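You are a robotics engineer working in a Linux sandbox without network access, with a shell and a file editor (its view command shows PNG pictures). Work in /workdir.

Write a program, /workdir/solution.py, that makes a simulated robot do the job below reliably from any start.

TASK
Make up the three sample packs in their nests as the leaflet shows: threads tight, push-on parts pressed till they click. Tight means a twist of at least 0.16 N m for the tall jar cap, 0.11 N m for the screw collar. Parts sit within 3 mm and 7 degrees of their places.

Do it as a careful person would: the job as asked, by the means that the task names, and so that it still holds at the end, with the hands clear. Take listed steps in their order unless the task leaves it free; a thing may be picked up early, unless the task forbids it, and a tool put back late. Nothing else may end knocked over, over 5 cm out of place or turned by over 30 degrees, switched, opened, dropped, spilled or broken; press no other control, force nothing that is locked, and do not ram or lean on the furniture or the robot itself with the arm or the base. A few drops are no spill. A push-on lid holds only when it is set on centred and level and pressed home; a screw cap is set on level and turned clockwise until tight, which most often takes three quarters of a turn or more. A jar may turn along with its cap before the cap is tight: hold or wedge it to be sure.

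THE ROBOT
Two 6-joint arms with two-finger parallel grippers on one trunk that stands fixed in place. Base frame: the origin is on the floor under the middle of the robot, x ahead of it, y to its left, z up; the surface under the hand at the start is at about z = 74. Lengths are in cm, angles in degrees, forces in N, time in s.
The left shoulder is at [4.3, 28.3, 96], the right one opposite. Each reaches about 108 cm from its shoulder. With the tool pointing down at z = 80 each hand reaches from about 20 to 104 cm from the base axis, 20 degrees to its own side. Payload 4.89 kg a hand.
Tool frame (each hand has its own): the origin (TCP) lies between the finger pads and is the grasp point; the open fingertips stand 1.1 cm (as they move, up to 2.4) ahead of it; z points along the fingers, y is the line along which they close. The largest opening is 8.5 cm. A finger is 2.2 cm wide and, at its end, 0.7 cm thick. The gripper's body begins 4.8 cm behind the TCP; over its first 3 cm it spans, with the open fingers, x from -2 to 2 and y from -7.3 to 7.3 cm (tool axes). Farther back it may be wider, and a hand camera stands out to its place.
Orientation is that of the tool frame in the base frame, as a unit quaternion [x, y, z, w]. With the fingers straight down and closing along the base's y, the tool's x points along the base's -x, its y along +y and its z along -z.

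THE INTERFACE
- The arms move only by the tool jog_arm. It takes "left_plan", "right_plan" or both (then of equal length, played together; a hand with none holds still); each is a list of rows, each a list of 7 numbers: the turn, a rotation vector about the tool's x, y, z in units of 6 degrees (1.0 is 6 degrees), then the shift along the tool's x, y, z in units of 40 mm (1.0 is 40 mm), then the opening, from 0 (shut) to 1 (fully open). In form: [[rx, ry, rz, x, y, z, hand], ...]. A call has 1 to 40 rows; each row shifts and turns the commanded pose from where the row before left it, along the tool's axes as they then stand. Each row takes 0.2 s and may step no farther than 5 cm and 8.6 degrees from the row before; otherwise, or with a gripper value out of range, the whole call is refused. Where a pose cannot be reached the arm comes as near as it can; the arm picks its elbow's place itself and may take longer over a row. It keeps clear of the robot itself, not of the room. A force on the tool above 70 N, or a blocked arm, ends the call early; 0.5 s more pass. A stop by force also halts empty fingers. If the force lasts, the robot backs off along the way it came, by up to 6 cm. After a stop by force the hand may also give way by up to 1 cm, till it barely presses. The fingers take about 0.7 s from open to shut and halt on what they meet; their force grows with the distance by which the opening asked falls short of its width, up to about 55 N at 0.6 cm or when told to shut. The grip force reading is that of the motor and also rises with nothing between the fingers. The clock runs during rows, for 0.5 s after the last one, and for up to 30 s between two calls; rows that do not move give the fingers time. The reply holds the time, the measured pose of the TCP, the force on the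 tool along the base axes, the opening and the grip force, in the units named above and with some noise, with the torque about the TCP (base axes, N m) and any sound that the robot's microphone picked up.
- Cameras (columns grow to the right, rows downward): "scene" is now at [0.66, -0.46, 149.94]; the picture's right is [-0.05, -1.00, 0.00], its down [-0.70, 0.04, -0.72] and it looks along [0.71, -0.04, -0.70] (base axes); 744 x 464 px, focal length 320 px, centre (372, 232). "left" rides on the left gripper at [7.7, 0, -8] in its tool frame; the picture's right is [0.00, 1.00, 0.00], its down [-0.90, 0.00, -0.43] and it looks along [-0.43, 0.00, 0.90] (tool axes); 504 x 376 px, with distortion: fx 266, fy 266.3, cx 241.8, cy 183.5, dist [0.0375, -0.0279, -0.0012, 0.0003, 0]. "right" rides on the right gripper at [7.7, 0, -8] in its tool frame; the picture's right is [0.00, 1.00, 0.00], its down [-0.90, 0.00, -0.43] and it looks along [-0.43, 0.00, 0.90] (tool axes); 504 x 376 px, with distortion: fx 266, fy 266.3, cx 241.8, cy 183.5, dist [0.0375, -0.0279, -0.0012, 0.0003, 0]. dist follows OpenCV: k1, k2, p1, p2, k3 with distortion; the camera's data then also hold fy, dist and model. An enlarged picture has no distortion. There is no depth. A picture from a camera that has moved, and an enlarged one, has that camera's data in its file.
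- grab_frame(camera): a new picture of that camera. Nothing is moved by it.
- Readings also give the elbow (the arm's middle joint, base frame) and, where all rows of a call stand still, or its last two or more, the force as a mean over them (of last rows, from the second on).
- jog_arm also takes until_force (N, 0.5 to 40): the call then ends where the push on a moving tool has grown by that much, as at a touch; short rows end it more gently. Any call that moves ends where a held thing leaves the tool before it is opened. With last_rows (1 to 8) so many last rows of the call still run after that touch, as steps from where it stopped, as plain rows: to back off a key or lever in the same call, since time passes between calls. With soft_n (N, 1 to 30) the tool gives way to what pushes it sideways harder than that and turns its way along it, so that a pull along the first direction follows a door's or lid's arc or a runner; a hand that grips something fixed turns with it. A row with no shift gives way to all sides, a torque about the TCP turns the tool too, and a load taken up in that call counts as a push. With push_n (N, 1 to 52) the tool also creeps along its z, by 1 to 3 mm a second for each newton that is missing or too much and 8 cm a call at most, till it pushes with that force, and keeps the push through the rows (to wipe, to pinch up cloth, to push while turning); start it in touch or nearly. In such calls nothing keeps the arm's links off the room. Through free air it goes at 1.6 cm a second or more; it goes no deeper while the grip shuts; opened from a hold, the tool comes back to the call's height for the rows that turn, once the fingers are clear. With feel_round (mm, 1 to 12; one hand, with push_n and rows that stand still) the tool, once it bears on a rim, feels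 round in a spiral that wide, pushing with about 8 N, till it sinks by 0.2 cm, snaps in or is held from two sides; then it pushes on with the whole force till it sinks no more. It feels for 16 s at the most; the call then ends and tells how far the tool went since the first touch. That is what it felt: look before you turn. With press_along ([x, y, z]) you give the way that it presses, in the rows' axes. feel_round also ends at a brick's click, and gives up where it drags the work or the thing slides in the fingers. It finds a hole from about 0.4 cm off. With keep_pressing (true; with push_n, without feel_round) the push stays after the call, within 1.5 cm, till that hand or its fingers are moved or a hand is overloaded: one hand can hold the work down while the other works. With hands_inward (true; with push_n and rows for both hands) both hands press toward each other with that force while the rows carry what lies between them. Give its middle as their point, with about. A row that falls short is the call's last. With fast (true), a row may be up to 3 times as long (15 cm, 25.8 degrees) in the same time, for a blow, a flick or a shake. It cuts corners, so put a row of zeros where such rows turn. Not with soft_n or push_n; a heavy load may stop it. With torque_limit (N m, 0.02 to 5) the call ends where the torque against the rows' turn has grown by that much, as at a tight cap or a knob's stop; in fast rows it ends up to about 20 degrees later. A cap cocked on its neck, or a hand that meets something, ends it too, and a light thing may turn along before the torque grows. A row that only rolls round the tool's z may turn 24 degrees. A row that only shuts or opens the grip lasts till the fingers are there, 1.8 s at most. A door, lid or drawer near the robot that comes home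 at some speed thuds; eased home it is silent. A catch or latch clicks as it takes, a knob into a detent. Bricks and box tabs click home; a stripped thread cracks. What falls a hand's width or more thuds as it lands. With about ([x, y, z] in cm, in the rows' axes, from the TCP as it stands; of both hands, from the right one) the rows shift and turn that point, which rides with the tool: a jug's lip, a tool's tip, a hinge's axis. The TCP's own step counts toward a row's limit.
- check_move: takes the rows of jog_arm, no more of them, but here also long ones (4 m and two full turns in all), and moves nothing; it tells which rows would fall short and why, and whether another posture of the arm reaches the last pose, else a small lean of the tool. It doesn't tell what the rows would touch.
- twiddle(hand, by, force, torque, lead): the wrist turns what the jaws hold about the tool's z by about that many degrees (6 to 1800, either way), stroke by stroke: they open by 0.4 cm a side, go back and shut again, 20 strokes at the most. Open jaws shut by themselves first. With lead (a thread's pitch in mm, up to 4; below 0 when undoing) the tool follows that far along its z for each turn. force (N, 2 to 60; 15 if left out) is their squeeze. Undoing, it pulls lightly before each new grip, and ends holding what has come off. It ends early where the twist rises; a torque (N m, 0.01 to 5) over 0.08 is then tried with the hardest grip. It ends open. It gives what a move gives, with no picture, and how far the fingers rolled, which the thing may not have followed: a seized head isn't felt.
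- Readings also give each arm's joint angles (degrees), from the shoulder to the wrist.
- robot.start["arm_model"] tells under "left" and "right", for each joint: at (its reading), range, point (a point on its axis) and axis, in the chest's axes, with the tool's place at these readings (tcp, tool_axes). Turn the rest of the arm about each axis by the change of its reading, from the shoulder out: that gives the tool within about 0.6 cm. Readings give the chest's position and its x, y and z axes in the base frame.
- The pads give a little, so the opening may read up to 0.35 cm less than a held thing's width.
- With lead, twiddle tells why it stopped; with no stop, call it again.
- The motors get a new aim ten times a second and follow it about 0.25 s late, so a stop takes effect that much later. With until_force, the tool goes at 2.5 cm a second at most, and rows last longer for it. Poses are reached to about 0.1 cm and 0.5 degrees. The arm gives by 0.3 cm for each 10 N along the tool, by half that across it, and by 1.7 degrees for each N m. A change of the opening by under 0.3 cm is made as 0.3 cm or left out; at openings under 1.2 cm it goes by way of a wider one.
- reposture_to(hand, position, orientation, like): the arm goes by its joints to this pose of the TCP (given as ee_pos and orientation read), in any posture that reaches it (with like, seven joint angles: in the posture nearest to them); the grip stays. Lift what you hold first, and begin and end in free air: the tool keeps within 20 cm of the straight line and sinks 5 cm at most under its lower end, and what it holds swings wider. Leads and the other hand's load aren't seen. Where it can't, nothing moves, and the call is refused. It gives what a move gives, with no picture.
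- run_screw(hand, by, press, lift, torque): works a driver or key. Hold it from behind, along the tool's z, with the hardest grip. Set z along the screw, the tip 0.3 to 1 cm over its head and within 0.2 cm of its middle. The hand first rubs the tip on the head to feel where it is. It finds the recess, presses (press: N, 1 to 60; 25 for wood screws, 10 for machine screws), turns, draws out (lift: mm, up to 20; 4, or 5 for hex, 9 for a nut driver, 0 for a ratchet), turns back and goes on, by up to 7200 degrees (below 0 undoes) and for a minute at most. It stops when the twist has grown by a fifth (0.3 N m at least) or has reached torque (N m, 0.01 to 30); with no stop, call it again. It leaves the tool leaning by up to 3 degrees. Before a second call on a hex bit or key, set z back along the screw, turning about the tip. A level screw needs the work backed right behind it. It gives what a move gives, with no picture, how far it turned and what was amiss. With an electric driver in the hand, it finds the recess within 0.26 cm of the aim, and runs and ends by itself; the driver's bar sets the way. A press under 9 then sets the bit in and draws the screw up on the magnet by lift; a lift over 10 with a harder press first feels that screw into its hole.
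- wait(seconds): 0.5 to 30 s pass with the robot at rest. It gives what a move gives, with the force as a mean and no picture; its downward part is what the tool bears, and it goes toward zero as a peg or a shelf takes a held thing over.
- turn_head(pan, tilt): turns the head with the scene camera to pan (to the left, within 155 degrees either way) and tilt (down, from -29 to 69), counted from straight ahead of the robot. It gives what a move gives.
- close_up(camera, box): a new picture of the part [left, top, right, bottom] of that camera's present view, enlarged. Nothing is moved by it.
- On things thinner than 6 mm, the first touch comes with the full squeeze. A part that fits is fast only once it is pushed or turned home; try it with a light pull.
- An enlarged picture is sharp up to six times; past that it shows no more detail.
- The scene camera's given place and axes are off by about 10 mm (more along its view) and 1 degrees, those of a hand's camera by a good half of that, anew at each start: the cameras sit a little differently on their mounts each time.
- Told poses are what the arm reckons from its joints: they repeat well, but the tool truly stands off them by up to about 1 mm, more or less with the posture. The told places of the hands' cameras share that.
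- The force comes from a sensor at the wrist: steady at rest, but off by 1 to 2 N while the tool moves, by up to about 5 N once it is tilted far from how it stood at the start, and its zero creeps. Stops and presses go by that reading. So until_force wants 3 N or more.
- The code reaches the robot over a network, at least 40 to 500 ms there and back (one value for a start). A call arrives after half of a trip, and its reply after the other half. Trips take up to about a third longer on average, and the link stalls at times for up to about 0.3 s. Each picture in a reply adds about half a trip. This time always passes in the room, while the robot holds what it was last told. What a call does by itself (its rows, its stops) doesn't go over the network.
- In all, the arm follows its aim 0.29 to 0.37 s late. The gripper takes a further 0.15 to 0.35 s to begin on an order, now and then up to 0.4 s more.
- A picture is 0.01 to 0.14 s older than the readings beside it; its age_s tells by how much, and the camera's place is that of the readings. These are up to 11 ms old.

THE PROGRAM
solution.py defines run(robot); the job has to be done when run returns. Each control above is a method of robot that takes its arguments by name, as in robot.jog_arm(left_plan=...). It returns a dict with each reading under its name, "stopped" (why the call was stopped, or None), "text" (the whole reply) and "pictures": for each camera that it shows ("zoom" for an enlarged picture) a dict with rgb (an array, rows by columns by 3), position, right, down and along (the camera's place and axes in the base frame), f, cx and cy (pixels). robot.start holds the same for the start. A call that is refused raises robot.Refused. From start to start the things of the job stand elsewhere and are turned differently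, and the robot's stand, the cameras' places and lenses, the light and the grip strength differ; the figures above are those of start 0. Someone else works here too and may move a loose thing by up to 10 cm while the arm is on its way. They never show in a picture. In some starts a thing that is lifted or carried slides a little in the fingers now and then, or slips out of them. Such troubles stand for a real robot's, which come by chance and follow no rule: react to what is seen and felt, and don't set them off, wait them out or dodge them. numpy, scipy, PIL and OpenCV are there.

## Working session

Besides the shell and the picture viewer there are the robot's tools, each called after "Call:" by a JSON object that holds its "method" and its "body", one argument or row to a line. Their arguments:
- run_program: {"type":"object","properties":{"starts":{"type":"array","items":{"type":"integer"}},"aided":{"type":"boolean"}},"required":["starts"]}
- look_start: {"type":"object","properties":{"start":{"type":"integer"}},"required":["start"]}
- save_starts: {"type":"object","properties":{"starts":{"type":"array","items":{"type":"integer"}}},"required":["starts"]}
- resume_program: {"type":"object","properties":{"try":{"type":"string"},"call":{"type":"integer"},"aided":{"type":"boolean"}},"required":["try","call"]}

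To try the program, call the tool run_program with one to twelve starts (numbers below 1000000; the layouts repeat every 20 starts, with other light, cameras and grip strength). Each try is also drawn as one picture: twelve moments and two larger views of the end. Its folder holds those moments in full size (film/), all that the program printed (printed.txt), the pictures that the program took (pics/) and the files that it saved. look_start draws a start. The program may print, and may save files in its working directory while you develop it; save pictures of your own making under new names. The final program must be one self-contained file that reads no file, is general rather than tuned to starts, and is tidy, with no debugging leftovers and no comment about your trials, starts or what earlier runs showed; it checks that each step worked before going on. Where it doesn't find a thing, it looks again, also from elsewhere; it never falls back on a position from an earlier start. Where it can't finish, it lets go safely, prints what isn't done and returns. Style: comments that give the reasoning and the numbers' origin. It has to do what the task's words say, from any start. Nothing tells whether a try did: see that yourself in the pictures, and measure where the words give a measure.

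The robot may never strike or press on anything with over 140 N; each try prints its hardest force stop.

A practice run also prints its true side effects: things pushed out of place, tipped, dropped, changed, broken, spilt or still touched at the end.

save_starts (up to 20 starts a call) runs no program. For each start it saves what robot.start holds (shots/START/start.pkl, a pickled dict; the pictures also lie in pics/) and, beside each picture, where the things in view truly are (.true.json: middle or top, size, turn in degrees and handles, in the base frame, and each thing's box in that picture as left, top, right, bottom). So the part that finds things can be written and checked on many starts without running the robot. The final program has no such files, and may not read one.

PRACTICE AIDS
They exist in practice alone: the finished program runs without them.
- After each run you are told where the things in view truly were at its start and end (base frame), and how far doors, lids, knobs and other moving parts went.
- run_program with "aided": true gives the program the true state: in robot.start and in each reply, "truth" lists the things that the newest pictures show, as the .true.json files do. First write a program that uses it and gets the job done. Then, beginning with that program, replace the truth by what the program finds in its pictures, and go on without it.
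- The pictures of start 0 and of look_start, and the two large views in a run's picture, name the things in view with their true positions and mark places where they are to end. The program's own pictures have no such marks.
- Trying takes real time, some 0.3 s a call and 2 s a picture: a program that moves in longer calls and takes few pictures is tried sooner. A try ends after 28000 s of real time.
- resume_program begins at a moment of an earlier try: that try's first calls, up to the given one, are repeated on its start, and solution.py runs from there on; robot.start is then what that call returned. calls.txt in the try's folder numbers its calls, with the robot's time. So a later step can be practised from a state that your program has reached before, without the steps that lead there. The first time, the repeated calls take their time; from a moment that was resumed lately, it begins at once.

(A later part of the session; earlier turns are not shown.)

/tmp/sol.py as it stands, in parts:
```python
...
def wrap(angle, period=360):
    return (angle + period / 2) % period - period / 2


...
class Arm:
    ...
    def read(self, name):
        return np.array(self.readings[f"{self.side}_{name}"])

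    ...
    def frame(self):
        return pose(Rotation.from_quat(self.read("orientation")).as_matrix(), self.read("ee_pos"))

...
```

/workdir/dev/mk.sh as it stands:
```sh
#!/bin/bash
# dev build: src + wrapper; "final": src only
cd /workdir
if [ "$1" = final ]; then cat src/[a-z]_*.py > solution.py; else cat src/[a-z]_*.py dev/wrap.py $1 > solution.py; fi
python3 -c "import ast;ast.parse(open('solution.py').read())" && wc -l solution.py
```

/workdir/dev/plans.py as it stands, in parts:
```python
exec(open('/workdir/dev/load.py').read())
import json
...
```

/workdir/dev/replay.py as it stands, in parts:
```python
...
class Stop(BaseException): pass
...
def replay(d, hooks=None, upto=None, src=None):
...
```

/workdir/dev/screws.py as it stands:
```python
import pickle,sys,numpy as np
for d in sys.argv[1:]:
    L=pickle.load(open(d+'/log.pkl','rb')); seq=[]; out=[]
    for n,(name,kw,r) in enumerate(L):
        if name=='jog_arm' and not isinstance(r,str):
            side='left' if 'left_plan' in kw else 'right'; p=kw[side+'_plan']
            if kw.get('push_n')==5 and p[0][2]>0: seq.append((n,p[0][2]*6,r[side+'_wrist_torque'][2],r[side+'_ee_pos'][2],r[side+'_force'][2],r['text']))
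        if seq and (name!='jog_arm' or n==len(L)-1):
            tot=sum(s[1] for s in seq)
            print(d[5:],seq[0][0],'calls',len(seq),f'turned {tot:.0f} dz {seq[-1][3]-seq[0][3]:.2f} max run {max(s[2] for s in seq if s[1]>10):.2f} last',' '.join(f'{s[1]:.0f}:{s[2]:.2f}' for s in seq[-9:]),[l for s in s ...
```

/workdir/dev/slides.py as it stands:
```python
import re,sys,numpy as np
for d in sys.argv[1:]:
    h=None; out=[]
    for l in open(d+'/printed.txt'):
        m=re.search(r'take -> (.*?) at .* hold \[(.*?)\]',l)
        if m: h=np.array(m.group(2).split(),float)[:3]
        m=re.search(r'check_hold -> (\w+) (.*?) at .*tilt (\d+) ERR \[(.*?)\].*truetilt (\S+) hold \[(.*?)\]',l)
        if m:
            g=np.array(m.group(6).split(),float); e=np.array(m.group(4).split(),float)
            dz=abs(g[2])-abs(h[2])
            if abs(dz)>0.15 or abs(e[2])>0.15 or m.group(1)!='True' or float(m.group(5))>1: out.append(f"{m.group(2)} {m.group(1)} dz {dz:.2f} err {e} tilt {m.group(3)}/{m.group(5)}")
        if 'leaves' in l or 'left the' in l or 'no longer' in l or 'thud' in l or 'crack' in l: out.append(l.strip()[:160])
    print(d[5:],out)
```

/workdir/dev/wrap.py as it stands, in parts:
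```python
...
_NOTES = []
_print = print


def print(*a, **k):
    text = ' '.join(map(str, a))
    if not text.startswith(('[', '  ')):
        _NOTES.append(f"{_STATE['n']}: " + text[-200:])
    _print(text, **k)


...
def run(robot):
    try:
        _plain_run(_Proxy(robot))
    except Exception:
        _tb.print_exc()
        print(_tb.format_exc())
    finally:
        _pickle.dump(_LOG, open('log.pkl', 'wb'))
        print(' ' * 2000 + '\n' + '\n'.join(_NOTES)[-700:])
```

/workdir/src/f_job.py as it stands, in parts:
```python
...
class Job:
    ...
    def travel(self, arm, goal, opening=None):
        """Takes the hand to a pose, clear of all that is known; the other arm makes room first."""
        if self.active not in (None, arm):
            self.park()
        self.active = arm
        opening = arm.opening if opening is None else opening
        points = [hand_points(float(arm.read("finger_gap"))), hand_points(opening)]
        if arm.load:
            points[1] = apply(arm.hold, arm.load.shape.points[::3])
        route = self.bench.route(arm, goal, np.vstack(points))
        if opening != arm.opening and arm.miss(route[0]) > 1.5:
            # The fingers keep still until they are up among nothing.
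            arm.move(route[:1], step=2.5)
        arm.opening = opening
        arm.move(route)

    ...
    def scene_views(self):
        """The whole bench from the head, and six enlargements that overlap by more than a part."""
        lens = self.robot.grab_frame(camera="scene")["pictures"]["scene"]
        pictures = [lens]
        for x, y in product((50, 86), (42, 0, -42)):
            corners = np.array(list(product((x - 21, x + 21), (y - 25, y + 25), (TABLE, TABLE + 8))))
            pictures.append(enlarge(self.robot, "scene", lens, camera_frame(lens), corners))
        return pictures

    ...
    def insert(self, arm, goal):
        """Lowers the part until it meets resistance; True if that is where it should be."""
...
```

Call:
{"method": "run_program", "body": {
  "starts": [27,5,6,8],
  "aided": true
}}

```text
start 27: the program ran to its end; ended at 797 s after 414 calls; force stops 0; side effects: none; picture: runs/018_start27/film.png
truly, at the start (base frame, cm): square jar middle [54.8, -0.9, 76.3], turned 152.0 degrees; refill pod middle [73.3, 24.0, 76.2], turned 155.0 degrees; sealing disc middle [83.6, 31.3, 75.0], turned 153.0 degrees; square bottle middle [51.2, -29.0, 78.0], turned -177.0 degrees; dip tube pump middle [70.3, -20.7, 79.2], turned -70.0 degrees; airless barrel middle [94.6, -31.0, 77.9], turned 127.0 degrees; follower piston middle [84.0, -45.6, 74.8], turned 55.0 degrees; tall jar cap middle [83.4, 42.7, 75.5], turned -178.0 degrees; screw collar middle [77.6, -18.6, 74.9], turned 40.0 degrees; spout head middle [81.0, -8.5, 75.0], turned 55.0 degrees; airless pump middle [55.9, -10.2, 75.8], turned -160.0 degrees; airless actuator middle [76.6, 6.2, 74.8], turned -126.0 degrees; blue overcap middle [61.2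, 34.6, 75.5], turned -69.0 degrees; dip tube stand middle [70.3, -20.7, 77.6], turned -70.0 degrees
truly, at the end (base frame, cm): square jar middle [68.5, 9.6, 77.7], turned -92.0 degrees; refill pod middle [68.5, 9.6, 78.2], turned 137.0 degrees; sealing disc middle [68.5, 9.5, 80.8], turned 139.0 degrees; square bottle middle [68.5, 1.0, 79.4], turned -91.0 degrees; dip tube pump middle [68.5, 1.0, 81.4], turned -52.0 degrees; airless barrel middle [68.5, -7.6, 79.3], turned -89.0 degrees; tall jar cap middle [68.5, 9.6, 80.7], turned -19.0 degrees; screw collar middle [68.5, 1.0, 83.0], turned 63.0 degrees; spout head middle [67.7, 1.0, 86.0], turned -89.0 degrees; airless pump middle [68.5, -7.6, 84.1], turned -160.0 degrees; airless actuator middle [68.5, -7.6, 85.9], turned -141.0 degrees; blue overcap middle [68.5, -7.6, 85.8], turned -99.0 degrees
.05 0.02 0.17]
[ 408  783.4]     jog 8 {'push_n': 20} z 87.41 F [-2.0, 2.2, 21.1] Tz -0.01 gap 3.48  ['heard: snap']
[ 408  783.4]   press -> True
[ 413  791.3]     measure -> share 0.88 moved [0.05 0.01 0.03] [-0.09 -0.82  0.  ]
[ 413  791.3]   look_at_seat -> True blue overcap at [68.48 -7.63 85.78] yaw -30 tilt 1 ERR [-0.02 -0.03 -0.02] yaw -21 truetilt 0 off seat [0.03 0.03 0.83 0.  ]
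[ 413  791.3] fit -> blue overcap fitted=True
all three packs are made up
                                                                                                                                                                                                                                                                                                                                                                                                                                                                                                                                                                                                                                                                                                                                                                                                                                                                                                                                                                                                                                                                                                                                                                                                                                                                                                                                                                                                                                                                                                                                                                                                                                                                                                                                                                                                                                                                                                                                                                                                                                                                                
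414: all three packs are made up

start 5: the program ran to its end; ended at 821 s after 405 calls; force stops 0; side effects: none; picture: runs/018_start5/film.png
truly, at the start (base frame, cm): square jar middle [45.1, -0.4, 76.3], turned 57.0 degrees; refill pod middle [73.3, 41.2, 76.2], turned -80.0 degrees; sealing disc middle [54.0, 11.9, 75.0], turned 112.0 degrees; square bottle middle [71.4, -14.7, 78.0], turned -55.0 degrees; dip tube pump middle [66.7, -36.9, 79.2], turned -101.0 degrees; airless barrel middle [50.5, -52.7, 77.9], turned 172.0 degrees; follower piston middle [74.5, -25.9, 74.8], turned -137.0 degrees; tall jar cap middle [71.4, 7.7, 75.5], turned 149.0 degrees; screw collar middle [60.5, -54.3, 74.9], turned -21.0 degrees; spout head middle [62.4, -46.3, 75.0], turned -142.0 degrees; airless pump middle [68.6, -28.3, 75.8], turned -159.0 degrees; airless actuator middle [58.3, 22.7, 74.8], turned -130.0 degrees; blue overcap middle [73.2, 30.1, 75.5], turned -107.0 degrees; dip tube stand middle [66.7, -36.9, 77.6], turned -101.0 degrees; leaflet middle [89.0, -6.8, 87.3], turned -91.0 degrees; faults bin middle [94.0, 46.0, 77.7], turned -87.0 degrees
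truly, at the end (base frame, cm): square jar middle [63.5, -0.4, 77.7], turned -92.0 degrees; refill pod middle [63.5, -0.4, 78.2], turned -110.0 degrees; sealing disc middle [63.5, -0.4, 80.7], turned 96.0 degrees; square bottle middle [63.5, -9.0, 79.4], turned -90.0 degrees; airless barrel middle [63.5, -17.6, 79.3], turned -88.0 degrees; tall jar cap middle [63.5, -0.4, 80.7], turned -52.0 degrees; screw collar middle [63.5, -9.0, 83.0], turned 36.0 degrees; spout head middle [62.6, -9.0, 86.0], turned -90.0 degrees; airless pump middle [63.5, -17.6, 84.1], turned -159.0 degrees; airless actuator middle [63.5, -17.6, 85.9], turned -160.0 degrees; blue overcap middle [63.5, -17.6, 85.8], turned -152.0 degrees; dip tube stand middle [66.7, -36.9, 77.6], turned -102.0 degrees
87.33 F [-1.2, 1.8, 19.0] Tz 0.0 gap 3.44  ['heard: snap']
[ 399  805.5]   press -> True
[ 404  814.1]     measure -> share 0.86 moved [-0.01 -0.01  0.05] [-0.13 -0.27 -0.  ]
[ 404  814.1]   look_at_seat -> True blue overcap at [ 63.5  -17.67  85.8 ] yaw -45 tilt 0 ERR [-0.   -0.07 -0.  ] yaw 17 truetilt 0 off seat [0.01 0.05 0.3  0.  ]
[ 404  814.1] fit -> blue overcap fitted=True
all three packs are made up
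                                                                                                                                                                                                                                                                                                                                                                                                                                                                                                                                                                                                                                                                                                                                                                                                                                                                                                                                                                                                                                                                                                                                                                                                                                                                                                                                                                                                                                                                                                                                                                                                                                                                                                                                                                                                                                                                                                                                                                                                                                                                                
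41: trying again: the square jar is not where it was
405: all three packs are made up

start 6: the program ran to its end; ended at 700 s after 378 calls; force stops 0; side effects: none; picture: runs/018_start6/film.png
truly, at the start (base frame, cm): square jar middle [60.5, 26.8, 76.3], turned -36.0 degrees; refill pod middle [64.4, 14.1, 76.2], turned -43.0 degrees; sealing disc middle [76.1, 31.0, 75.0], turned 163.0 degrees; square bottle middle [62.2, -29.8, 78.0], turned -127.0 degrees; dip tube pump middle [70.7, -38.1, 79.2], turned -84.0 degrees; airless barrel middle [53.3, -49.6, 77.9], turned -82.0 degrees; follower piston middle [56.4, -44.1, 74.8], turned 30.0 degrees; tall jar cap middle [46.9, 10.7, 75.5], turned -88.0 degrees; screw collar middle [69.9, -20.8, 74.9], turned 121.0 degrees; spout head middle [69.6, -14.7, 75.0], turned 118.0 degrees; airless pump middle [52.9, -38.4, 75.8], turned -89.0 degrees; airless actuator middle [73.4, 22.0, 74.8], turned 174.0 degrees; blue overcap middle [43.3, -11.1, 75.5], turned -136.0 degrees; dip tube stand middle [70.7, -38.1, 77.6], turned -84.0 degrees; approved bin middle [88.2, -63.0, 77.7], turned -92.0 degrees; leaflet middle [85.9, -10.4, 87.3], turned -84.0 degrees
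truly, at the end (base frame, cm): square jar middle [58.5, -0.4, 77.7], turned -92.0 degrees; refill pod middle [58.5, -0.4, 78.2], turned -58.0 degrees; sealing disc middle [58.5, -0.4, 80.8], turned 133.0 degrees; square bottle middle [58.5, -9.0, 79.4], turned -92.0 degrees; airless barrel middle [58.5, -17.6, 79.3], turned -92.0 degrees; tall jar cap middle [58.5, -0.4, 80.7], turned 83.0 degrees; screw collar middle [58.5, -9.0, 83.0], turned 143.0 degrees; spout head middle [57.6, -9.0, 86.0], turned -90.0 degrees; airless pump middle [58.5, -17.6, 84.1], turned -75.0 degrees; airless actuator middle [58.5, -17.6, 85.9], turned 142.0 degrees; blue overcap middle [58.5, -17.6, 85.8], turned -136.0 degrees; dip tube stand middle [70.7, -38.2, 77.6], turned -84.0 degrees
   0.03 0.11]
[ 372  688.8]     jog 8 {'push_n': 20} z 87.36 F [-1.4, 0.0, 19.5] Tz 0.0 gap 3.48  ['heard: snap']
[ 372  688.8]   press -> True
[ 377  695.9]     measure -> share 0.88 moved [ 0.04 -0.02  0.01] [-0.1  -1.24 -0.  ]
[ 377  695.9]   look_at_seat -> True blue overcap at [ 58.56 -17.64  85.76] yaw 0 tilt 1 ERR [ 0.06 -0.04 -0.04] yaw 46 truetilt 0 off seat [0.02 0.01 1.24 0.  ]
[ 377  695.9] fit -> blue overcap fitted=True
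all three packs are made up
                                                                                                                                                                                                                                                                                                                                                                                                                                                                                                                                                                                                                                                                                                                                                                                                                                                                                                                                                                                                                                                                                                                                                                                                                                                                                                                                                                                                                                                                                                                                                                                                                                                                                                                                                                                                                                                                                                                                                                                                                                                                                
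378: all three packs are made up

start 8: the program ran to its end; ended at 637 s after 366 calls; force stops 0; side effects: none; picture: runs/018_start8/film.png
truly, at the start (base frame, cm): square jar middle [68.4, 38.6, 76.3], turned -98.0 degrees; refill pod middle [51.4, -2.6, 76.2], turned -58.0 degrees; sealing disc middle [51.1, 18.4, 75.0], turned 149.0 degrees; square bottle middle [76.6, -25.8, 78.0], turned 2.0 degrees; dip tube pump middle [74.0, -16.8, 79.2], turned -113.0 degrees; airless barrel middle [48.4, -39.4, 77.9], turned -143.0 degrees; follower piston middle [64.4, -35.6, 74.8], turned 124.0 degrees; tall jar cap middle [79.7, 27.3, 75.5], turned 100.0 degrees; screw collar middle [66.3, -44.8, 74.9], turned 96.0 degrees; spout head middle [74.9, -33.0, 75.0], turned 155.0 degrees; airless pump middle [47.6, -25.5, 75.8], turned -52.0 degrees; airless actuator middle [74.8, 9.5, 74.8], turned 34.0 degrees; blue overcap middle [55.8, 37.4, 75.5], turned 41.0 degrees; dip tube stand middle [74.0, -16.8, 77.6], turned -113.0 degrees; leaflet middle [92.5, -1.9, 87.3], turned -92.0 degrees
truly, at the end (base frame, cm): square jar middle [63.5, 14.6, 77.7], turned -92.0 degrees; refill pod middle [63.5, 14.6, 78.2], turned -42.0 degrees; sealing disc middle [63.5, 14.6, 80.8], turned 148.0 degrees; square bottle middle [63.5, 6.0, 79.4], turned -92.0 degrees; airless barrel middle [63.5, -2.6, 79.3], turned -92.0 degrees; tall jar cap middle [63.5, 14.6, 80.7], turned -90.0 degrees; screw collar middle [63.5, 6.0, 83.0], turned 148.0 degrees; spout head middle [62.6, 6.0, 86.0], turned -89.0 degrees; airless pump middle [63.5, -2.6, 84.1], turned -38.0 degrees; airless actuator middle [63.5, -2.6, 85.9], turned 18.0 degrees; blue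 overcap middle [63.5, -2.6, 85.8], turned 9.0 degrees
01 gap 3.48  
[ 360  623.5]     jog 8 {'push_n': 35} z 86.37 F [-1.5, -0.1, 29.1] Tz 0.05 gap 3.44  ['heard: snap']
[ 360  623.5]   press -> True
[ 365  631.3]     measure -> share 0.88 moved [0.09 0.01 0.04] [-0.3  -0.85  0.  ]
[ 365  631.3]   look_at_seat -> True blue overcap at [63.51 -2.64 85.79] yaw -31 tilt 1 ERR [ 0.01 -0.04 -0.01] yaw -130 truetilt 0 off seat [0.07 0.04 0.9  0.  ]
[ 365  631.3] fit -> blue overcap fitted=True
all three packs are made up
                                                                                                                                                                                                                                                                                                                                                                                                                                                                                                                                                                                                                                                                                                                                                                                                                                                                                                                                                                                                                                                                                                                                                                                                                                                                                                                                                                                                                                                                                                                                                                                                                                                                                                                                                                                                                                                                                                                                                       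                                                                                                                         
366: all three packs are made up
```

```bash
cd /workdir; python3 dev/screws.py runs/018*; python3 dev/slides.py runs/018*; python3 - <<'E'
s=open('/workdir/dev/wrap.py').read()
s=s.replace('''    _print(text, **k)
''','''    _TRACE.write(text + '\\n')
    _TRACE.flush()
''').replace("_print = print\n","_print = print\n_TRACE = open('trace.txt', 'w')\n")
s=s.replace('''print(' ' * 2000 + '\\n' + '\\n'.join(_NOTES)[-700:])''','''_print('\\n'.join(_NOTES)[-900:])''')
open('/workdir/dev/wrap.py','w').write(s)
s=open('/workdir/dev/slides.py').read().replace("open(d+'/printed.txt')","open(d+'/trace.txt')")
open('/workdir/dev/slides.py','w').write(s)
E
for d in runs/01[5678]*; do cp $d/printed.txt $d/trace.txt; done; ls runs/018_start5; dev/mk.sh dev/drop.py
```

```text
018_start27 222 calls 40 turned 715 dz -0.08 max run 0.15 last 20:0.05 3:0.05 20:0.04 20:0.05 20:0.04 20:0.04 20:0.15 3:0.18 3:0.20 []
018_start27 318 calls 30 turned 532 dz -0.27 max run 0.20 last 20:0.05 20:0.05 20:0.05 20:0.05 20:0.04 20:0.03 20:0.20 3:0.23 3:0.27 []
018_start5 207 calls 39 turned 712 dz -0.04 max run 0.14 last 20:0.01 20:0.02 20:0.02 20:0.02 3:0.01 20:0.02 20:0.00 20:0.14 3:0.17 []
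018_start5 306 calls 30 turned 532 dz -0.24 max run 0.16 last 20:0.05 20:0.04 20:0.02 20:0.04 20:0.03 20:0.03 20:0.16 3:0.20 3:0.25 []
018_start6 189 calls 40 turned 715 dz -0.08 max run 0.13 last 20:0.02 20:0.02 20:0.04 3:0.03 20:0.01 20:0.02 20:0.13 3:0.15 3:0.18 []
018_start6 280 calls 31 turned 535 dz -0.23 max run 0.22 last 20:0.04 20:0.04 20:0.04 20:0.05 20:0.03 20:0.03 20:0.22 3:0.24 3:0.30 []
018_start8 178 calls 40 turned 715 dz -0.06 max run 0.11 last 20:0.02 20:0.02 20:0.01 3:0.01 20:0.02 20:0.01 20:0.11 3:0.14 3:0.17 []
018_start8 269 calls 31 turned 535 dz -0.21 max run 0.21 last 20:0.03 20:0.06 20:0.03 20:0.02 20:0.02 20:0.21 3:0.20 3:0.23 3:0.28 []
018_start27 ['sealing disc True dz 0.55 err [ 0.   -0.03  0.02] tilt 0/1']
018_start5 ['spout head True dz -0.18 err [-0.1  -0.04  0.04] tilt 0/2']
018_start6 []
018_start8 []
calls.txt
film
film.png
log.pkl
pics
printed.txt
solution.py
trace.txt
1775 solution.py
```

Call:
{"method": "run_program", "body": {
  "starts": [10,11,12,14],
  "aided": true
}}

```text
start 10: the program ran to its end; ended at 558 s after 290 calls; force stops 0; side effects: none; picture: runs/019_start10/film.png
truly, at the start (base frame, cm): square jar middle [73.7, -11.4, 76.3], turned -16.0 degrees; refill pod middle [48.0, -18.7, 76.2], turned 168.0 degrees; sealing disc middle [50.0, 1.3, 75.0], turned 146.0 degrees; square bottle middle [58.1, -55.8, 78.0], turned -42.0 degrees; dip tube pump middle [75.3, -35.1, 79.2], turned -93.0 degrees; airless barrel middle [75.3, -52.0, 77.9], turned -37.0 degrees; follower piston middle [54.4, -26.4, 74.8], turned 84.0 degrees; tall jar cap middle [64.7, 32.8, 75.5], turned -129.0 degrees; screw collar middle [62.5, -31.5, 74.9], turned 7.0 degrees; spout head middle [55.4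, -17.0, 75.0], turned 96.0 degrees; airless pump middle [40.7, -40.7, 75.8], turned 16.0 degrees; airless actuator middle [73.4, -4.1, 74.8], turned 26.0 degrees; blue overcap middle [77.3, 24.6, 75.5], turned 133.0 degrees; dip tube stand middle [75.3, -35.1, 77.6], turned -93.0 degrees; leaflet middle [91.4, -7.9, 87.3], turned -93.0 degrees
truly, at the end (base frame, cm): square jar middle [63.5, -0.4, 77.7], turned -90.0 degrees; refill pod middle [54.7, -11.1, 76.1], turned 131.0 degrees; sealing disc middle [50.0, 1.3, 75.0], turned 146.0 degrees; square bottle middle [63.5, -9.0, 79.4], turned -92.0 degrees; dip tube pump middle [63.5, -9.0, 81.4], turned -80.0 degrees; airless barrel middle [68.0, -33.7, 75.7], turned 28.0 degrees; follower piston middle [54.4, -26.4, 74.8], turned 84.0 degrees; tall jar cap middle [64.7, 32.8, 75.5], turned -129.0 degrees; screw collar middle [63.5, -9.0, 83.0], turned 26.0 degrees; spout head middle [55.4, -17.0, 75.0], turned 96.0 degrees; airless pump middle [40.7, -40.7, 75.8], turned 16.0 degrees; airless actuator middle [73.4, -4.1, 74.8], turned 26.0 degrees; blue overcap middle [77.3, 24.6, 75.5], turned 133.0 degrees
out head is free and in reach
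269: trying again: no grip on the spout head is free and in reach
271: trying again: no grip on the spout head is free and in reach
273: trying again: no grip on the spout head is free and in reach
275: trying again: no grip on the spout head is free and in reach
277: trying again: no grip on the spout head is free and in reach
279: trying again: no grip on the spout head is free and in reach
281: trying again: no grip on the spout head is free and in reach
283: trying again: no grip on the spout head is free and in reach
285: trying again: no grip on the spout head is free and in reach
287: trying again: no grip on the spout head is free and in reach
289: trying again: no grip on the spout head is free and in reach
290: not done: airless barrel, refill pod, follower piston, sealing disc, airless pump, tall jar cap, spout head, airless actuator, blue overcap

start 11: the program ran to its end; ended at 1306 s after 613 calls; force stops 0; side effects: none; picture: runs/019_start11/film.png
truly, at the start (base frame, cm): square jar middle [57.7, 22.3, 76.3], turned -172.0 degrees; refill pod middle [80.9, -6.5, 76.2], turned -80.0 degrees; sealing disc middle [79.3, 12.5, 75.0], turned 60.0 degrees; square bottle middle [52.3, 4.0, 78.0], turned -148.0 degrees; dip tube pump middle [71.6, -19.7, 79.2], turned -78.0 degrees; airless barrel middle [81.7, -31.7, 77.9], turned 151.0 degrees; follower piston middle [59.6, -22.7, 74.8], turned -115.0 degrees; tall jar cap middle [70.0, 55.9, 75.5], turned 25.0 degrees; screw collar middle [73.7, -40.8, 74.9], turned -128.0 degrees; spout head middle [57.0, -38.8, 75.0], turned -159.0 degrees; airless pump middle [56.5, -11.5, 75.8], turned 99.0 degrees; airless actuator middle [70.3, 36.9, 74.8], turned 61.0 degrees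; blue overcap middle [68.0, 30.1, 75.5], turned 28.0 degrees; dip tube stand middle [71.6, -19.7, 77.6], turned -78.0 degrees; leaflet middle [97.5, -2.8, 87.3], turned -86.0 degrees
truly, at the end (base frame, cm): square jar middle [68.5, 14.6, 77.7], turned -91.0 degrees; refill pod middle [79.5, -12.2, 76.0], turned 126.0 degrees; sealing disc middle [79.3, 12.5, 75.0], turned 60.0 degrees; square bottle middle [68.5, 6.0, 79.4], turned -89.0 degrees; dip tube pump middle [69.0, -3.8, 77.5], turned -158.0 degrees; airless barrel middle [81.9, -15.2, 75.7], turned 119.0 degrees; follower piston middle [59.6, -22.7, 74.8], turned -115.0 degrees; tall jar cap middle [70.0, 55.9, 75.5], turned 25.0 degrees; screw collar middle [73.7, -40.8, 74.9], turned -128.0 degrees; spout head middle [57.0, -38.8, 75.0], turned -159.0 degrees; airless pump middle [56.5, -11.5, 75.8], turned 99.0 degrees; airless actuator middle [70.3, 36.9, 74.8], turned 61.0 degrees; blue overcap middle [68.0, 30.1, 75.5], turned 28.0 degrees
-2.66 91.83]
247: trying again: the dip tube pump is no longer in the fingers
282: trying again: the dip tube pump is nowhere to be seen
315: trying again: the dip tube pump is nowhere to be seen
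348: trying again: the dip tube pump is nowhere to be seen
381: trying again: the dip tube pump is nowhere to be seen
414: trying again: the dip tube pump is nowhere to be seen
447: trying again: the dip tube pump is nowhere to be seen
480: trying again: the dip tube pump is nowhere to be seen
513: trying again: the dip tube pump is nowhere to be seen
546: trying again: the dip tube pump is nowhere to be seen
579: trying again: the dip tube pump is nowhere to be seen
612: trying again: the dip tube pump is nowhere to be seen
613: not done: airless barrel, refill pod, dip tube pump, follower piston, sealing disc, screw collar, airless pump, tall jar cap, spout head, airless actuator, blue overcap

start 12: the program ran to its end; ended at 211 s after 99 calls; force stops 8, the hardest at 82 N; side effects: none; picture: runs/019_start12/film.png
truly, at the start (base frame, cm): square jar middle [48.3, 21.8, 76.3], turned 14.0 degrees; refill pod middle [70.9, 19.3, 76.2], turned -34.0 degrees; sealing disc middle [74.0, 7.0, 75.0], turned 177.0 degrees; square bottle middle [57.8, -39.2, 78.0], turned -100.0 degrees; dip tube pump middle [75.6, -28.0, 79.2], turned -119.0 degrees; airless barrel middle [51.6, -27.5, 77.9], turned 84.0 degrees; follower piston middle [45.0, -30.2, 74.8], turned -137.0 degrees; tall jar cap middle [77.7, 30.3, 75.5], turned 36.0 degrees; screw collar middle [68.0, -23.4, 74.9], turned -42.0 degrees; spout head middle [43.1, -9.1, 75.0], turned -156.0 degrees; airless pump middle [54.9, -13.4, 75.8], turned 37.0 degrees; airless actuator middle [51.7, 13.5, 74.8], turned 123.0 degrees; blue overcap middle [60.2, 43.6, 75.5], turned -21.0 degrees; dip tube stand middle [75.6, -28.0, 77.6], turned -119.0 degrees; leaflet middle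 [88.5, -0.6, 87.3], turned -93.0 degrees; approved bin middle [93.2, -53.0, 77.7], turned -92.0 degrees
truly, at the end (base frame, cm): square jar middle [63.5, 9.6, 77.7], turned -90.0 degrees; refill pod middle [70.9, 19.3, 76.2], turned -34.0 degrees; sealing disc middle [74.0, 7.0, 75.0], turned 177.0 degrees; square bottle middle [66.7, -40.8, 75.9], turned -137.0 degrees; dip tube pump middle [75.6, -28.0, 79.2], turned -119.0 degrees; airless barrel middle [51.6, -27.5, 77.9], turned 84.0 degrees; follower piston middle [45.0, -30.2, 74.8], turned -137.0 degrees; tall jar cap middle [77.7, 30.3, 75.5], turned 36.0 degrees; screw collar middle [68.0, -23.4, 74.9], turned -42.0 degrees; spout head middle [43.1, -9.1, 75.0], turned -156.0 degrees; airless pump middle [54.9, -13.4, 75.8], turned 37.0 degrees; airless actuator middle [51.7, 13.5, 74.8], turned 123.0 degrees; blue overcap middle [60.2, 43.6, 75.5], turned -21.0 degrees
 arm did not get where it should: None
92:  right arm did not get where it should: stopped in row 5 (right hand): the force on the tool passed its limit at 82 N (the readings are from after the stop); the commanded pose is now the measured one
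93: trying again: the right arm did not get where it should: None
94: trying again: the right arm did not get where it should: None
95: trying again: the right arm did not get where it should: None
96: trying again: the right arm did not get where it should: None
97:  right arm did not get where it should: stopped in row 5 (right hand): the force on the tool passed its limit at 81 N (the readings are from after the stop); the commanded pose is now the measured one
99: not done: square bottle, airless barrel, refill pod, dip tube pump, follower piston, sealing disc, screw collar, airless pump, tall jar cap, spout head, airless actuator, blue overcap

start 14: the program ran to its end; ended at 79 s after 35 calls; force stops 0; side effects: none; picture: runs/019_start14/film.png
truly, at the start (base frame, cm): square jar middle [47.1, -2.4, 76.3], turned -100.0 degrees; refill pod middle [69.6, 25.6, 76.2], turned -18.0 degrees; sealing disc middle [49.4, 18.6, 75.0], turned 39.0 degrees; square bottle middle [71.8, -11.4, 78.0], turned 82.0 degrees; dip tube pump middle [76.4, -39.9, 79.2], turned -55.0 degrees; airless barrel middle [53.3, -20.8, 77.9], turned 59.0 degrees; follower piston middle [49.8, -11.6, 74.8], turned -99.0 degrees; tall jar cap middle [61.9, 21.1, 75.5], turned 179.0 degrees; screw collar middle [88.7, -44.3, 74.9], turned -88.0 degrees; spout head middle [64.5, -27.9, 75.0], turned 155.0 degrees; airless pump middle [59.0, -31.8, 75.8], turned -2.0 degrees; airless actuator middle [52.9, 5.2, 74.8], turned 67.0 degrees; blue overcap middle [87.3, 27.0, 75.5], turned 23.0 degrees; dip tube stand middle [76.4, -39.9, 77.6], turned -55.0 degrees
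truly, at the end (base frame, cm): square jar middle [47.1, -2.4, 76.3], turned -100.0 degrees; refill pod middle [69.6, 25.6, 76.2], turned -18.0 degrees; sealing disc middle [49.4, 18.6, 75.0], turned 39.0 degrees; square bottle middle [71.8, -11.4, 78.0], turned 82.0 degrees; dip tube pump middle [76.4, -39.9, 79.2], turned -55.0 degrees; airless barrel middle [53.3, -20.8, 77.9], turned 59.0 degrees; follower piston middle [49.8, -11.6, 74.8], turned -99.0 degrees; tall jar cap middle [61.9, 21.1, 75.5], turned 179.0 degrees; screw collar middle [88.7, -44.3, 74.9], turned -88.0 degrees; spout head middle [64.5, -27.9, 75.0], turned 155.0 degrees; airless pump middle [59.0, -31.8, 75.8], turned -2.0 degrees; airless actuator middle [52.9, 5.2, 74.8], turned 67.0 degrees; blue overcap middle [87.3, 27.0, 75.5], turned 23.0 degrees; leaflet middle [93.2, -11.9, 87.3], turned -94.0 degrees; dip tube stand middle [76.4, -39.9, 77.6], turned -55.0 degrees
35: stopped: the left camera does not make out the fixture
35: not done: square jar, square bottle, airless barrel, refill pod, dip tube pump, follower piston, sealing disc, screw collar, airless pump, tall jar cap, spout head, airless actuator, blue overcap
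```

```bash
cd /workdir; cut -c1-200 runs/019_start14/trace.txt | head -40; python3 - <<'E'
import cv2,glob,numpy as np
fs=sorted(glob.glob('/workdir/runs/019_start14/pics/*zoom*.png'))[6:]
print(fs)
ims=[cv2.imread(f) for f in fs]
ims+= [0*ims[0]]*(-len(ims)%4)
cv2.imwrite('/tmp/a.png',cv2.resize(np.vstack([np.hstack(ims[i:i+4]) for i in range(0,len(ims),4)]),None,fx=0.7,fy=0.7,interpolation=cv2.INTER_AREA))
E
```

```text
[  12   16.1]     measure -> share 0.97 moved [-0.26  0.01  0.46] [ 0.32 -0.17 -2.25]
[  12   16.1]     measure -> share 0.97 moved [-0.  0.  0.] [-0.   -0.01 -0.01]
[  14   20.8]     measure -> share 0.42 moved [ 0.18  0.71 -0.62] [ 0.4  -0.08 -0.08]
[  14   20.8]     measure -> share 0.40 moved [-0.02  0.14 -0.06] [-0.95 -0.05 -0.1 ]
[  16   27.9]     measure -> share 0.44 moved [-0.11 -0.56  0.3 ] [-1.64 -0.45 -0.29]
[  16   27.9]     measure -> share 0.43 moved [ 0.   -0.04  0.03] [-0.1  -0.18  0.  ]
[  18   32.8]     measure -> share 0.94 moved [-0.36 -0.01  0.47] [ 0.29 -0.02  0.08]
[  18   32.8]     measure -> share 0.94 moved [-0. -0.  0.] [0.01 0.01 0.  ]
[  20   36.8]     measure -> share 0.99 moved [-0.29 -0.21  0.48] [ 0.11 -0.04 -0.03]
[  20   36.8]     measure -> share 0.99 moved [-0. -0.  0.] [0.   0.02 0.  ]
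[  22   41.8]     measure -> share 0.99 moved [-0.26  0.1   0.5 ] [ 0.46 -0.2  -0.04]
[  22   41.8]     measure -> share 0.99 moved [ 0. -0.  0.] [ 0.02 -0.03  0.01]
[  22   41.8]   calibrate -> right mount [ 0.04 -0.    0.56 -0.15 -0.07 -0.46] fixture [63.55 -9.09 74.    0.    0.    0.15]
[  25   52.5]     measure -> share 0.55 moved [-0.03  0.77  0.78] [-2.2  -1.52 -2.08]
[  25   52.5]     measure -> share 0.61 moved [-0.01 -0.01  0.04] [-0.45 -0.77 -0.23]
[  27   57.5]     measure -> share 0.37 moved [ 0.46  0.59 -1.28] [1.12 0.27 0.59]
[  27   57.5]     measure -> share 0.36 moved [ 0.01 -0.01 -0.02] [0.02 0.09 0.01]
[  29   64.2]     measure -> share 0.33 moved [ 0.36  0.19 -0.29] [-0.53  0.06  1.46]
[  29   64.2]     measure -> share 0.32 moved [-0.    0.01 -0.  ] [-0.16 -0.04  0.01]
[  31   69.0]     measure -> share 0.57 moved [-0.05  0.8   1.61] [ 0.52 -1.71  1.84]
[  31   69.0]     measure -> share 0.73 moved [0.   0.35 0.04] [-0.4  -0.27 -0.15]
[  33   73.0]     measure -> share 0.34 moved [0.31 0.05 0.09] [-0.03 -0.19 -0.47]
[  33   73.0]     measure -> share 0.34 moved [ 0.01  0.01 -0.01] [0.04 0.02 0.  ]
[  35   78.1]     measure -> share 0.30 moved [-0.13 -0.58  0.57] [-0.12  0.38  0.1 ]
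[  35   78.1]     measure -> share 0.31 moved [-0.01 -0.    0.02] [-0.07  0.15 -0.02]
stopped: the left camera does not make out the fixture
not done: square jar, square bottle, airless barrel, refill pod, dip tube pump, follower piston, sealing disc, screw collar, airless pump, tall jar cap, spout head, airless actuator, blue overcap
['/workdir/runs/019_start14/pics/014_zoom.png', '/workdir/runs/019_start14/pics/016_zoom.png', '/workdir/runs/019_start14/pics/020_zoom.png', '/workdir/runs/019_start14/pics/022_zoom.png', '/workdir/runs/019_start14/pics/025_zoom.png', '/workdir/runs/019_start14/pics/028_zoom.png', '/workdir/runs/019_start14/pics/033_zoom.png', '/workdir/runs/019_start14/pics/035_zoom.png', '/workdir/runs/019_start14/pics/039_zoom.png', '/workdir/runs/019_start14/pics/041_zoom.png', '/workdir/runs/019_start14/pics/044_zoom.png', '/workdir/runs/019_start14/pics/047_zoom.png']
```

View /tmp/a.png

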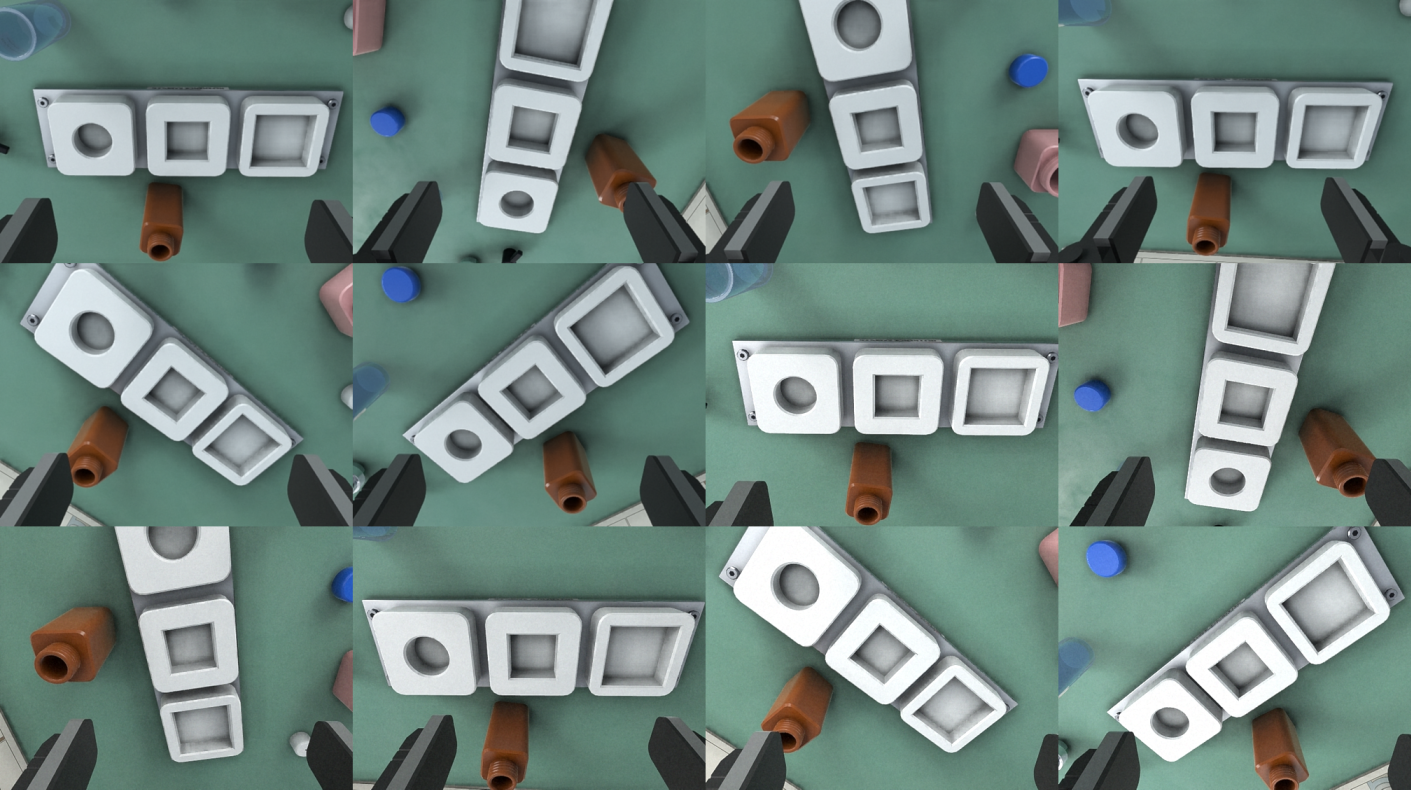

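```bash
cd /workdir && export OPENBLAS_NUM_THREADS=1; cat > /tmp/c1.py <<'E'
exec(open('/workdir/dev/load.py').read())
sys.path.insert(0,'/workdir/dev'); import replay, copy, io, contextlib
out=[]
for d in sys.argv[2:]:
    def hooks(g,robot,job):
        def got(view,arm,*a,**k):
            out.append(dict(run=d,side=arm.side,file=robot.files[robot.n,'zoom'],pic=robot.log[robot.n][2]['pictures']['zoom'],tool=arm.frame,mount=arm.mount.copy(),gap=float(arm.read('finger_gap')),fixture=job.bench.fixture.frame.copy(),mat=view.mat))
        replay.tap(g['Arm'],'look',got)
        def stop(*a,**k): raise replay.Stop()
        g['Job'].fit=stop
    with contextlib.redirect_stdout(io.StringIO()): replay.replay(d,hooks)
pickle.dump(out,open(sys.argv[1],'wb')); print(len(out))
E
(python3 /tmp/c1.py /tmp/cal1.pkl runs/015* runs/016* runs/017* & python3 /tmp/c1.py /tmp/cal2.pkl runs/018* runs/019*; wait); grep -h "calibrate ->" runs/01[5-9]*/trace.txt | cut -c16-120
```

```text
40
77
 calibrate -> right mount [-0.27  0.45  0.65 -0.33  0.05 -0.84] fixture [63.54 -9.01 74.    0.    0.    0
 calibrate -> left mount [ 0.07 -0.07  0.35 -0.33 -0.05  0.16] fixture [63.43 -9.07 74.    0.    0.   -0.
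 calibrate -> right mount [-0.44 -0.28 -0.58  0.1   0.38 -0.02] fixture [73.49  5.97 74.    0.    0.    0
 calibrate -> left mount [ 0.12  0.26  0.34  0.57 -1.33  0.52] fixture [73.52  5.97 74.    0.    0.   -0.
 calibrate -> right mount [ 0.21  0.41  0.32 -0.2   0.82 -0.02] fixture [78.47  0.98 74.    0.    0.    0
 calibrate -> left mount [ 0.27 -0.24 -0.98  0.03  0.05  0.68] fixture [78.55  1.01 74.    0.    0.   -0.
 calibrate -> right mount [-0.38  0.19  0.13  0.15 -0.24 -0.19] fixture [73.49 -9.02 74.    0.    0.   -0
 calibrate -> left mount [ 0.72 -0.39  0.66  0.05  0.28 -0.48] fixture [73.57 -8.91 74.    0.    0.    0.
 calibrate -> right mount [-0.25  0.76  0.96  0.16  0.1   0.15] fixture [68.47 -8.95 74.    0.    0.    0
 calibrate -> left mount [-0.02 -0.5  -0.61 -0.49  0.32 -0.94] fixture [68.47 -9.01 74.    0.    0.    0.
 calibrate -> right mount [ 0.08 -0.8   0.81 -0.58 -0.03 -0.15] fixture [68.49  1.   74.    0.    0.    0
 calibrate -> left mount [-0.33 -0.2   0.75 -0.35  0.45 -0.23] fixture [68.54  1.04 74.    0.    0.    0.
 calibrate -> right mount [ 0.12  0.1   0.41  0.61 -0.17  0.24] fixture [78.45  1.1  74.    0.    0.    0
 calibrate -> left mount [-0.01 -0.83 -0.15 -0.31 -0.32 -0.44] fixture [78.5   0.98 74.    0.    0.    0.
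 calibrate -> right mount [-0.33  0.42  0.87  0.16 -0.12 -0.09] fixture [73.48 -9.05 74.    0.    0.    0
 calibrate -> left mount [ 0.23  0.07 -0.31  0.07  0.12 -0.14] fixture [73.47 -8.99 74.    0.    0.   -0.
 calibrate -> right mount [ 0.06 -0.76  0.81 -0.5  -0.05 -0.11] fixture [68.5   0.99 74.    0.    0.    0
 calibrate -> left mount [-0.33 -0.17  0.73 -0.27  0.48 -0.21] fixture [68.51  1.03 74.    0.    0.    0.
 calibrate -> right mount [ 0.84  0.04  0.7   0.01  0.65 -0.15] fixture [73.49 -9.01 74.    0.    0.    0
 calibrate -> left mount [ 0.04  0.2   0.19  0.19 -0.26 -0.74] fixture [73.51 -9.   74.    0.    0.    0.
 calibrate -> right mount [0.24 0.08 0.71 0.46 0.04 0.35] fixture [68.52  0.88 74.    0.    0.   -0.33]
 calibrate -> left mount [-0.04 -0.16 -0.07 -0.24  0.22  0.36] fixture [68.45  0.96 74.    0.    0.    0.
 calibrate -> right mount [-0.04 -0.13 -0.9   0.32 -0.22 -0.35] fixture [63.41 -9.03 74.    0.    0.    0
 calibrate -> left mount [-0.22  0.07  0.18  0.48  0.06 -0.67] fixture [63.46 -9.06 74.    0.    0.    0.
 calibrate -> right mount [-0.45  0.42  0.9   0.1  -0.55  0.25] fixture [58.51 -9.07 74.    0.    0.    0
 calibrate -> left mount [-0.05  0.02 -0.63 -0.31 -0.12 -0.2 ] fixture [58.52 -9.01 74.    0.    0.    0.
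 calibrate -> right mount [ 0.09  0.18 -0.56 -0.23 -0.63 -0.22] fixture [63.47  5.96 74.    0.    0.   -0
 calibrate -> left mount [ 0.2   0.42  0.18  0.25 -0.14  0.09] fixture [63.49  5.95 74.    0.    0.   -0.
 calibrate -> right mount [-0.5   0.02 -0.63 -0.78  0.05 -0.2 ] fixture [63.56 -9.02 74.    0.    0.    0
 calibrate -> left mount [-0.37 -0.09  0.37 -0.07  0.93  0.11] fixture [63.51 -9.03 74.    0.    0.    0.
 calibrate -> right mount [ 0.24 -0.33  0.44 -0.51 -0.4   0.17] fixture [68.54  5.95 74.    0.    0.   -0
 calibrate -> left mount [ 0.26  0.06  0.59 -0.16 -0.01 -0.28] fixture [68.5   5.96 74.    0.    0.    0.
 calibrate -> right mount [ 0.02  0.11  0.04 -0.26 -0.24 -0.36] fixture [63.46  0.99 74.    0.    0.    0
 calibrate -> left mount [-0.26  0.6   0.17  0.27 -1.01 -0.2 ] fixture [63.49  1.03 74.    0.    0.    0.
 calibrate -> right mount [ 0.04 -0.    0.56 -0.15 -0.07 -0.46] fixture [63.55 -9.09 74.    0.    0.    0
```

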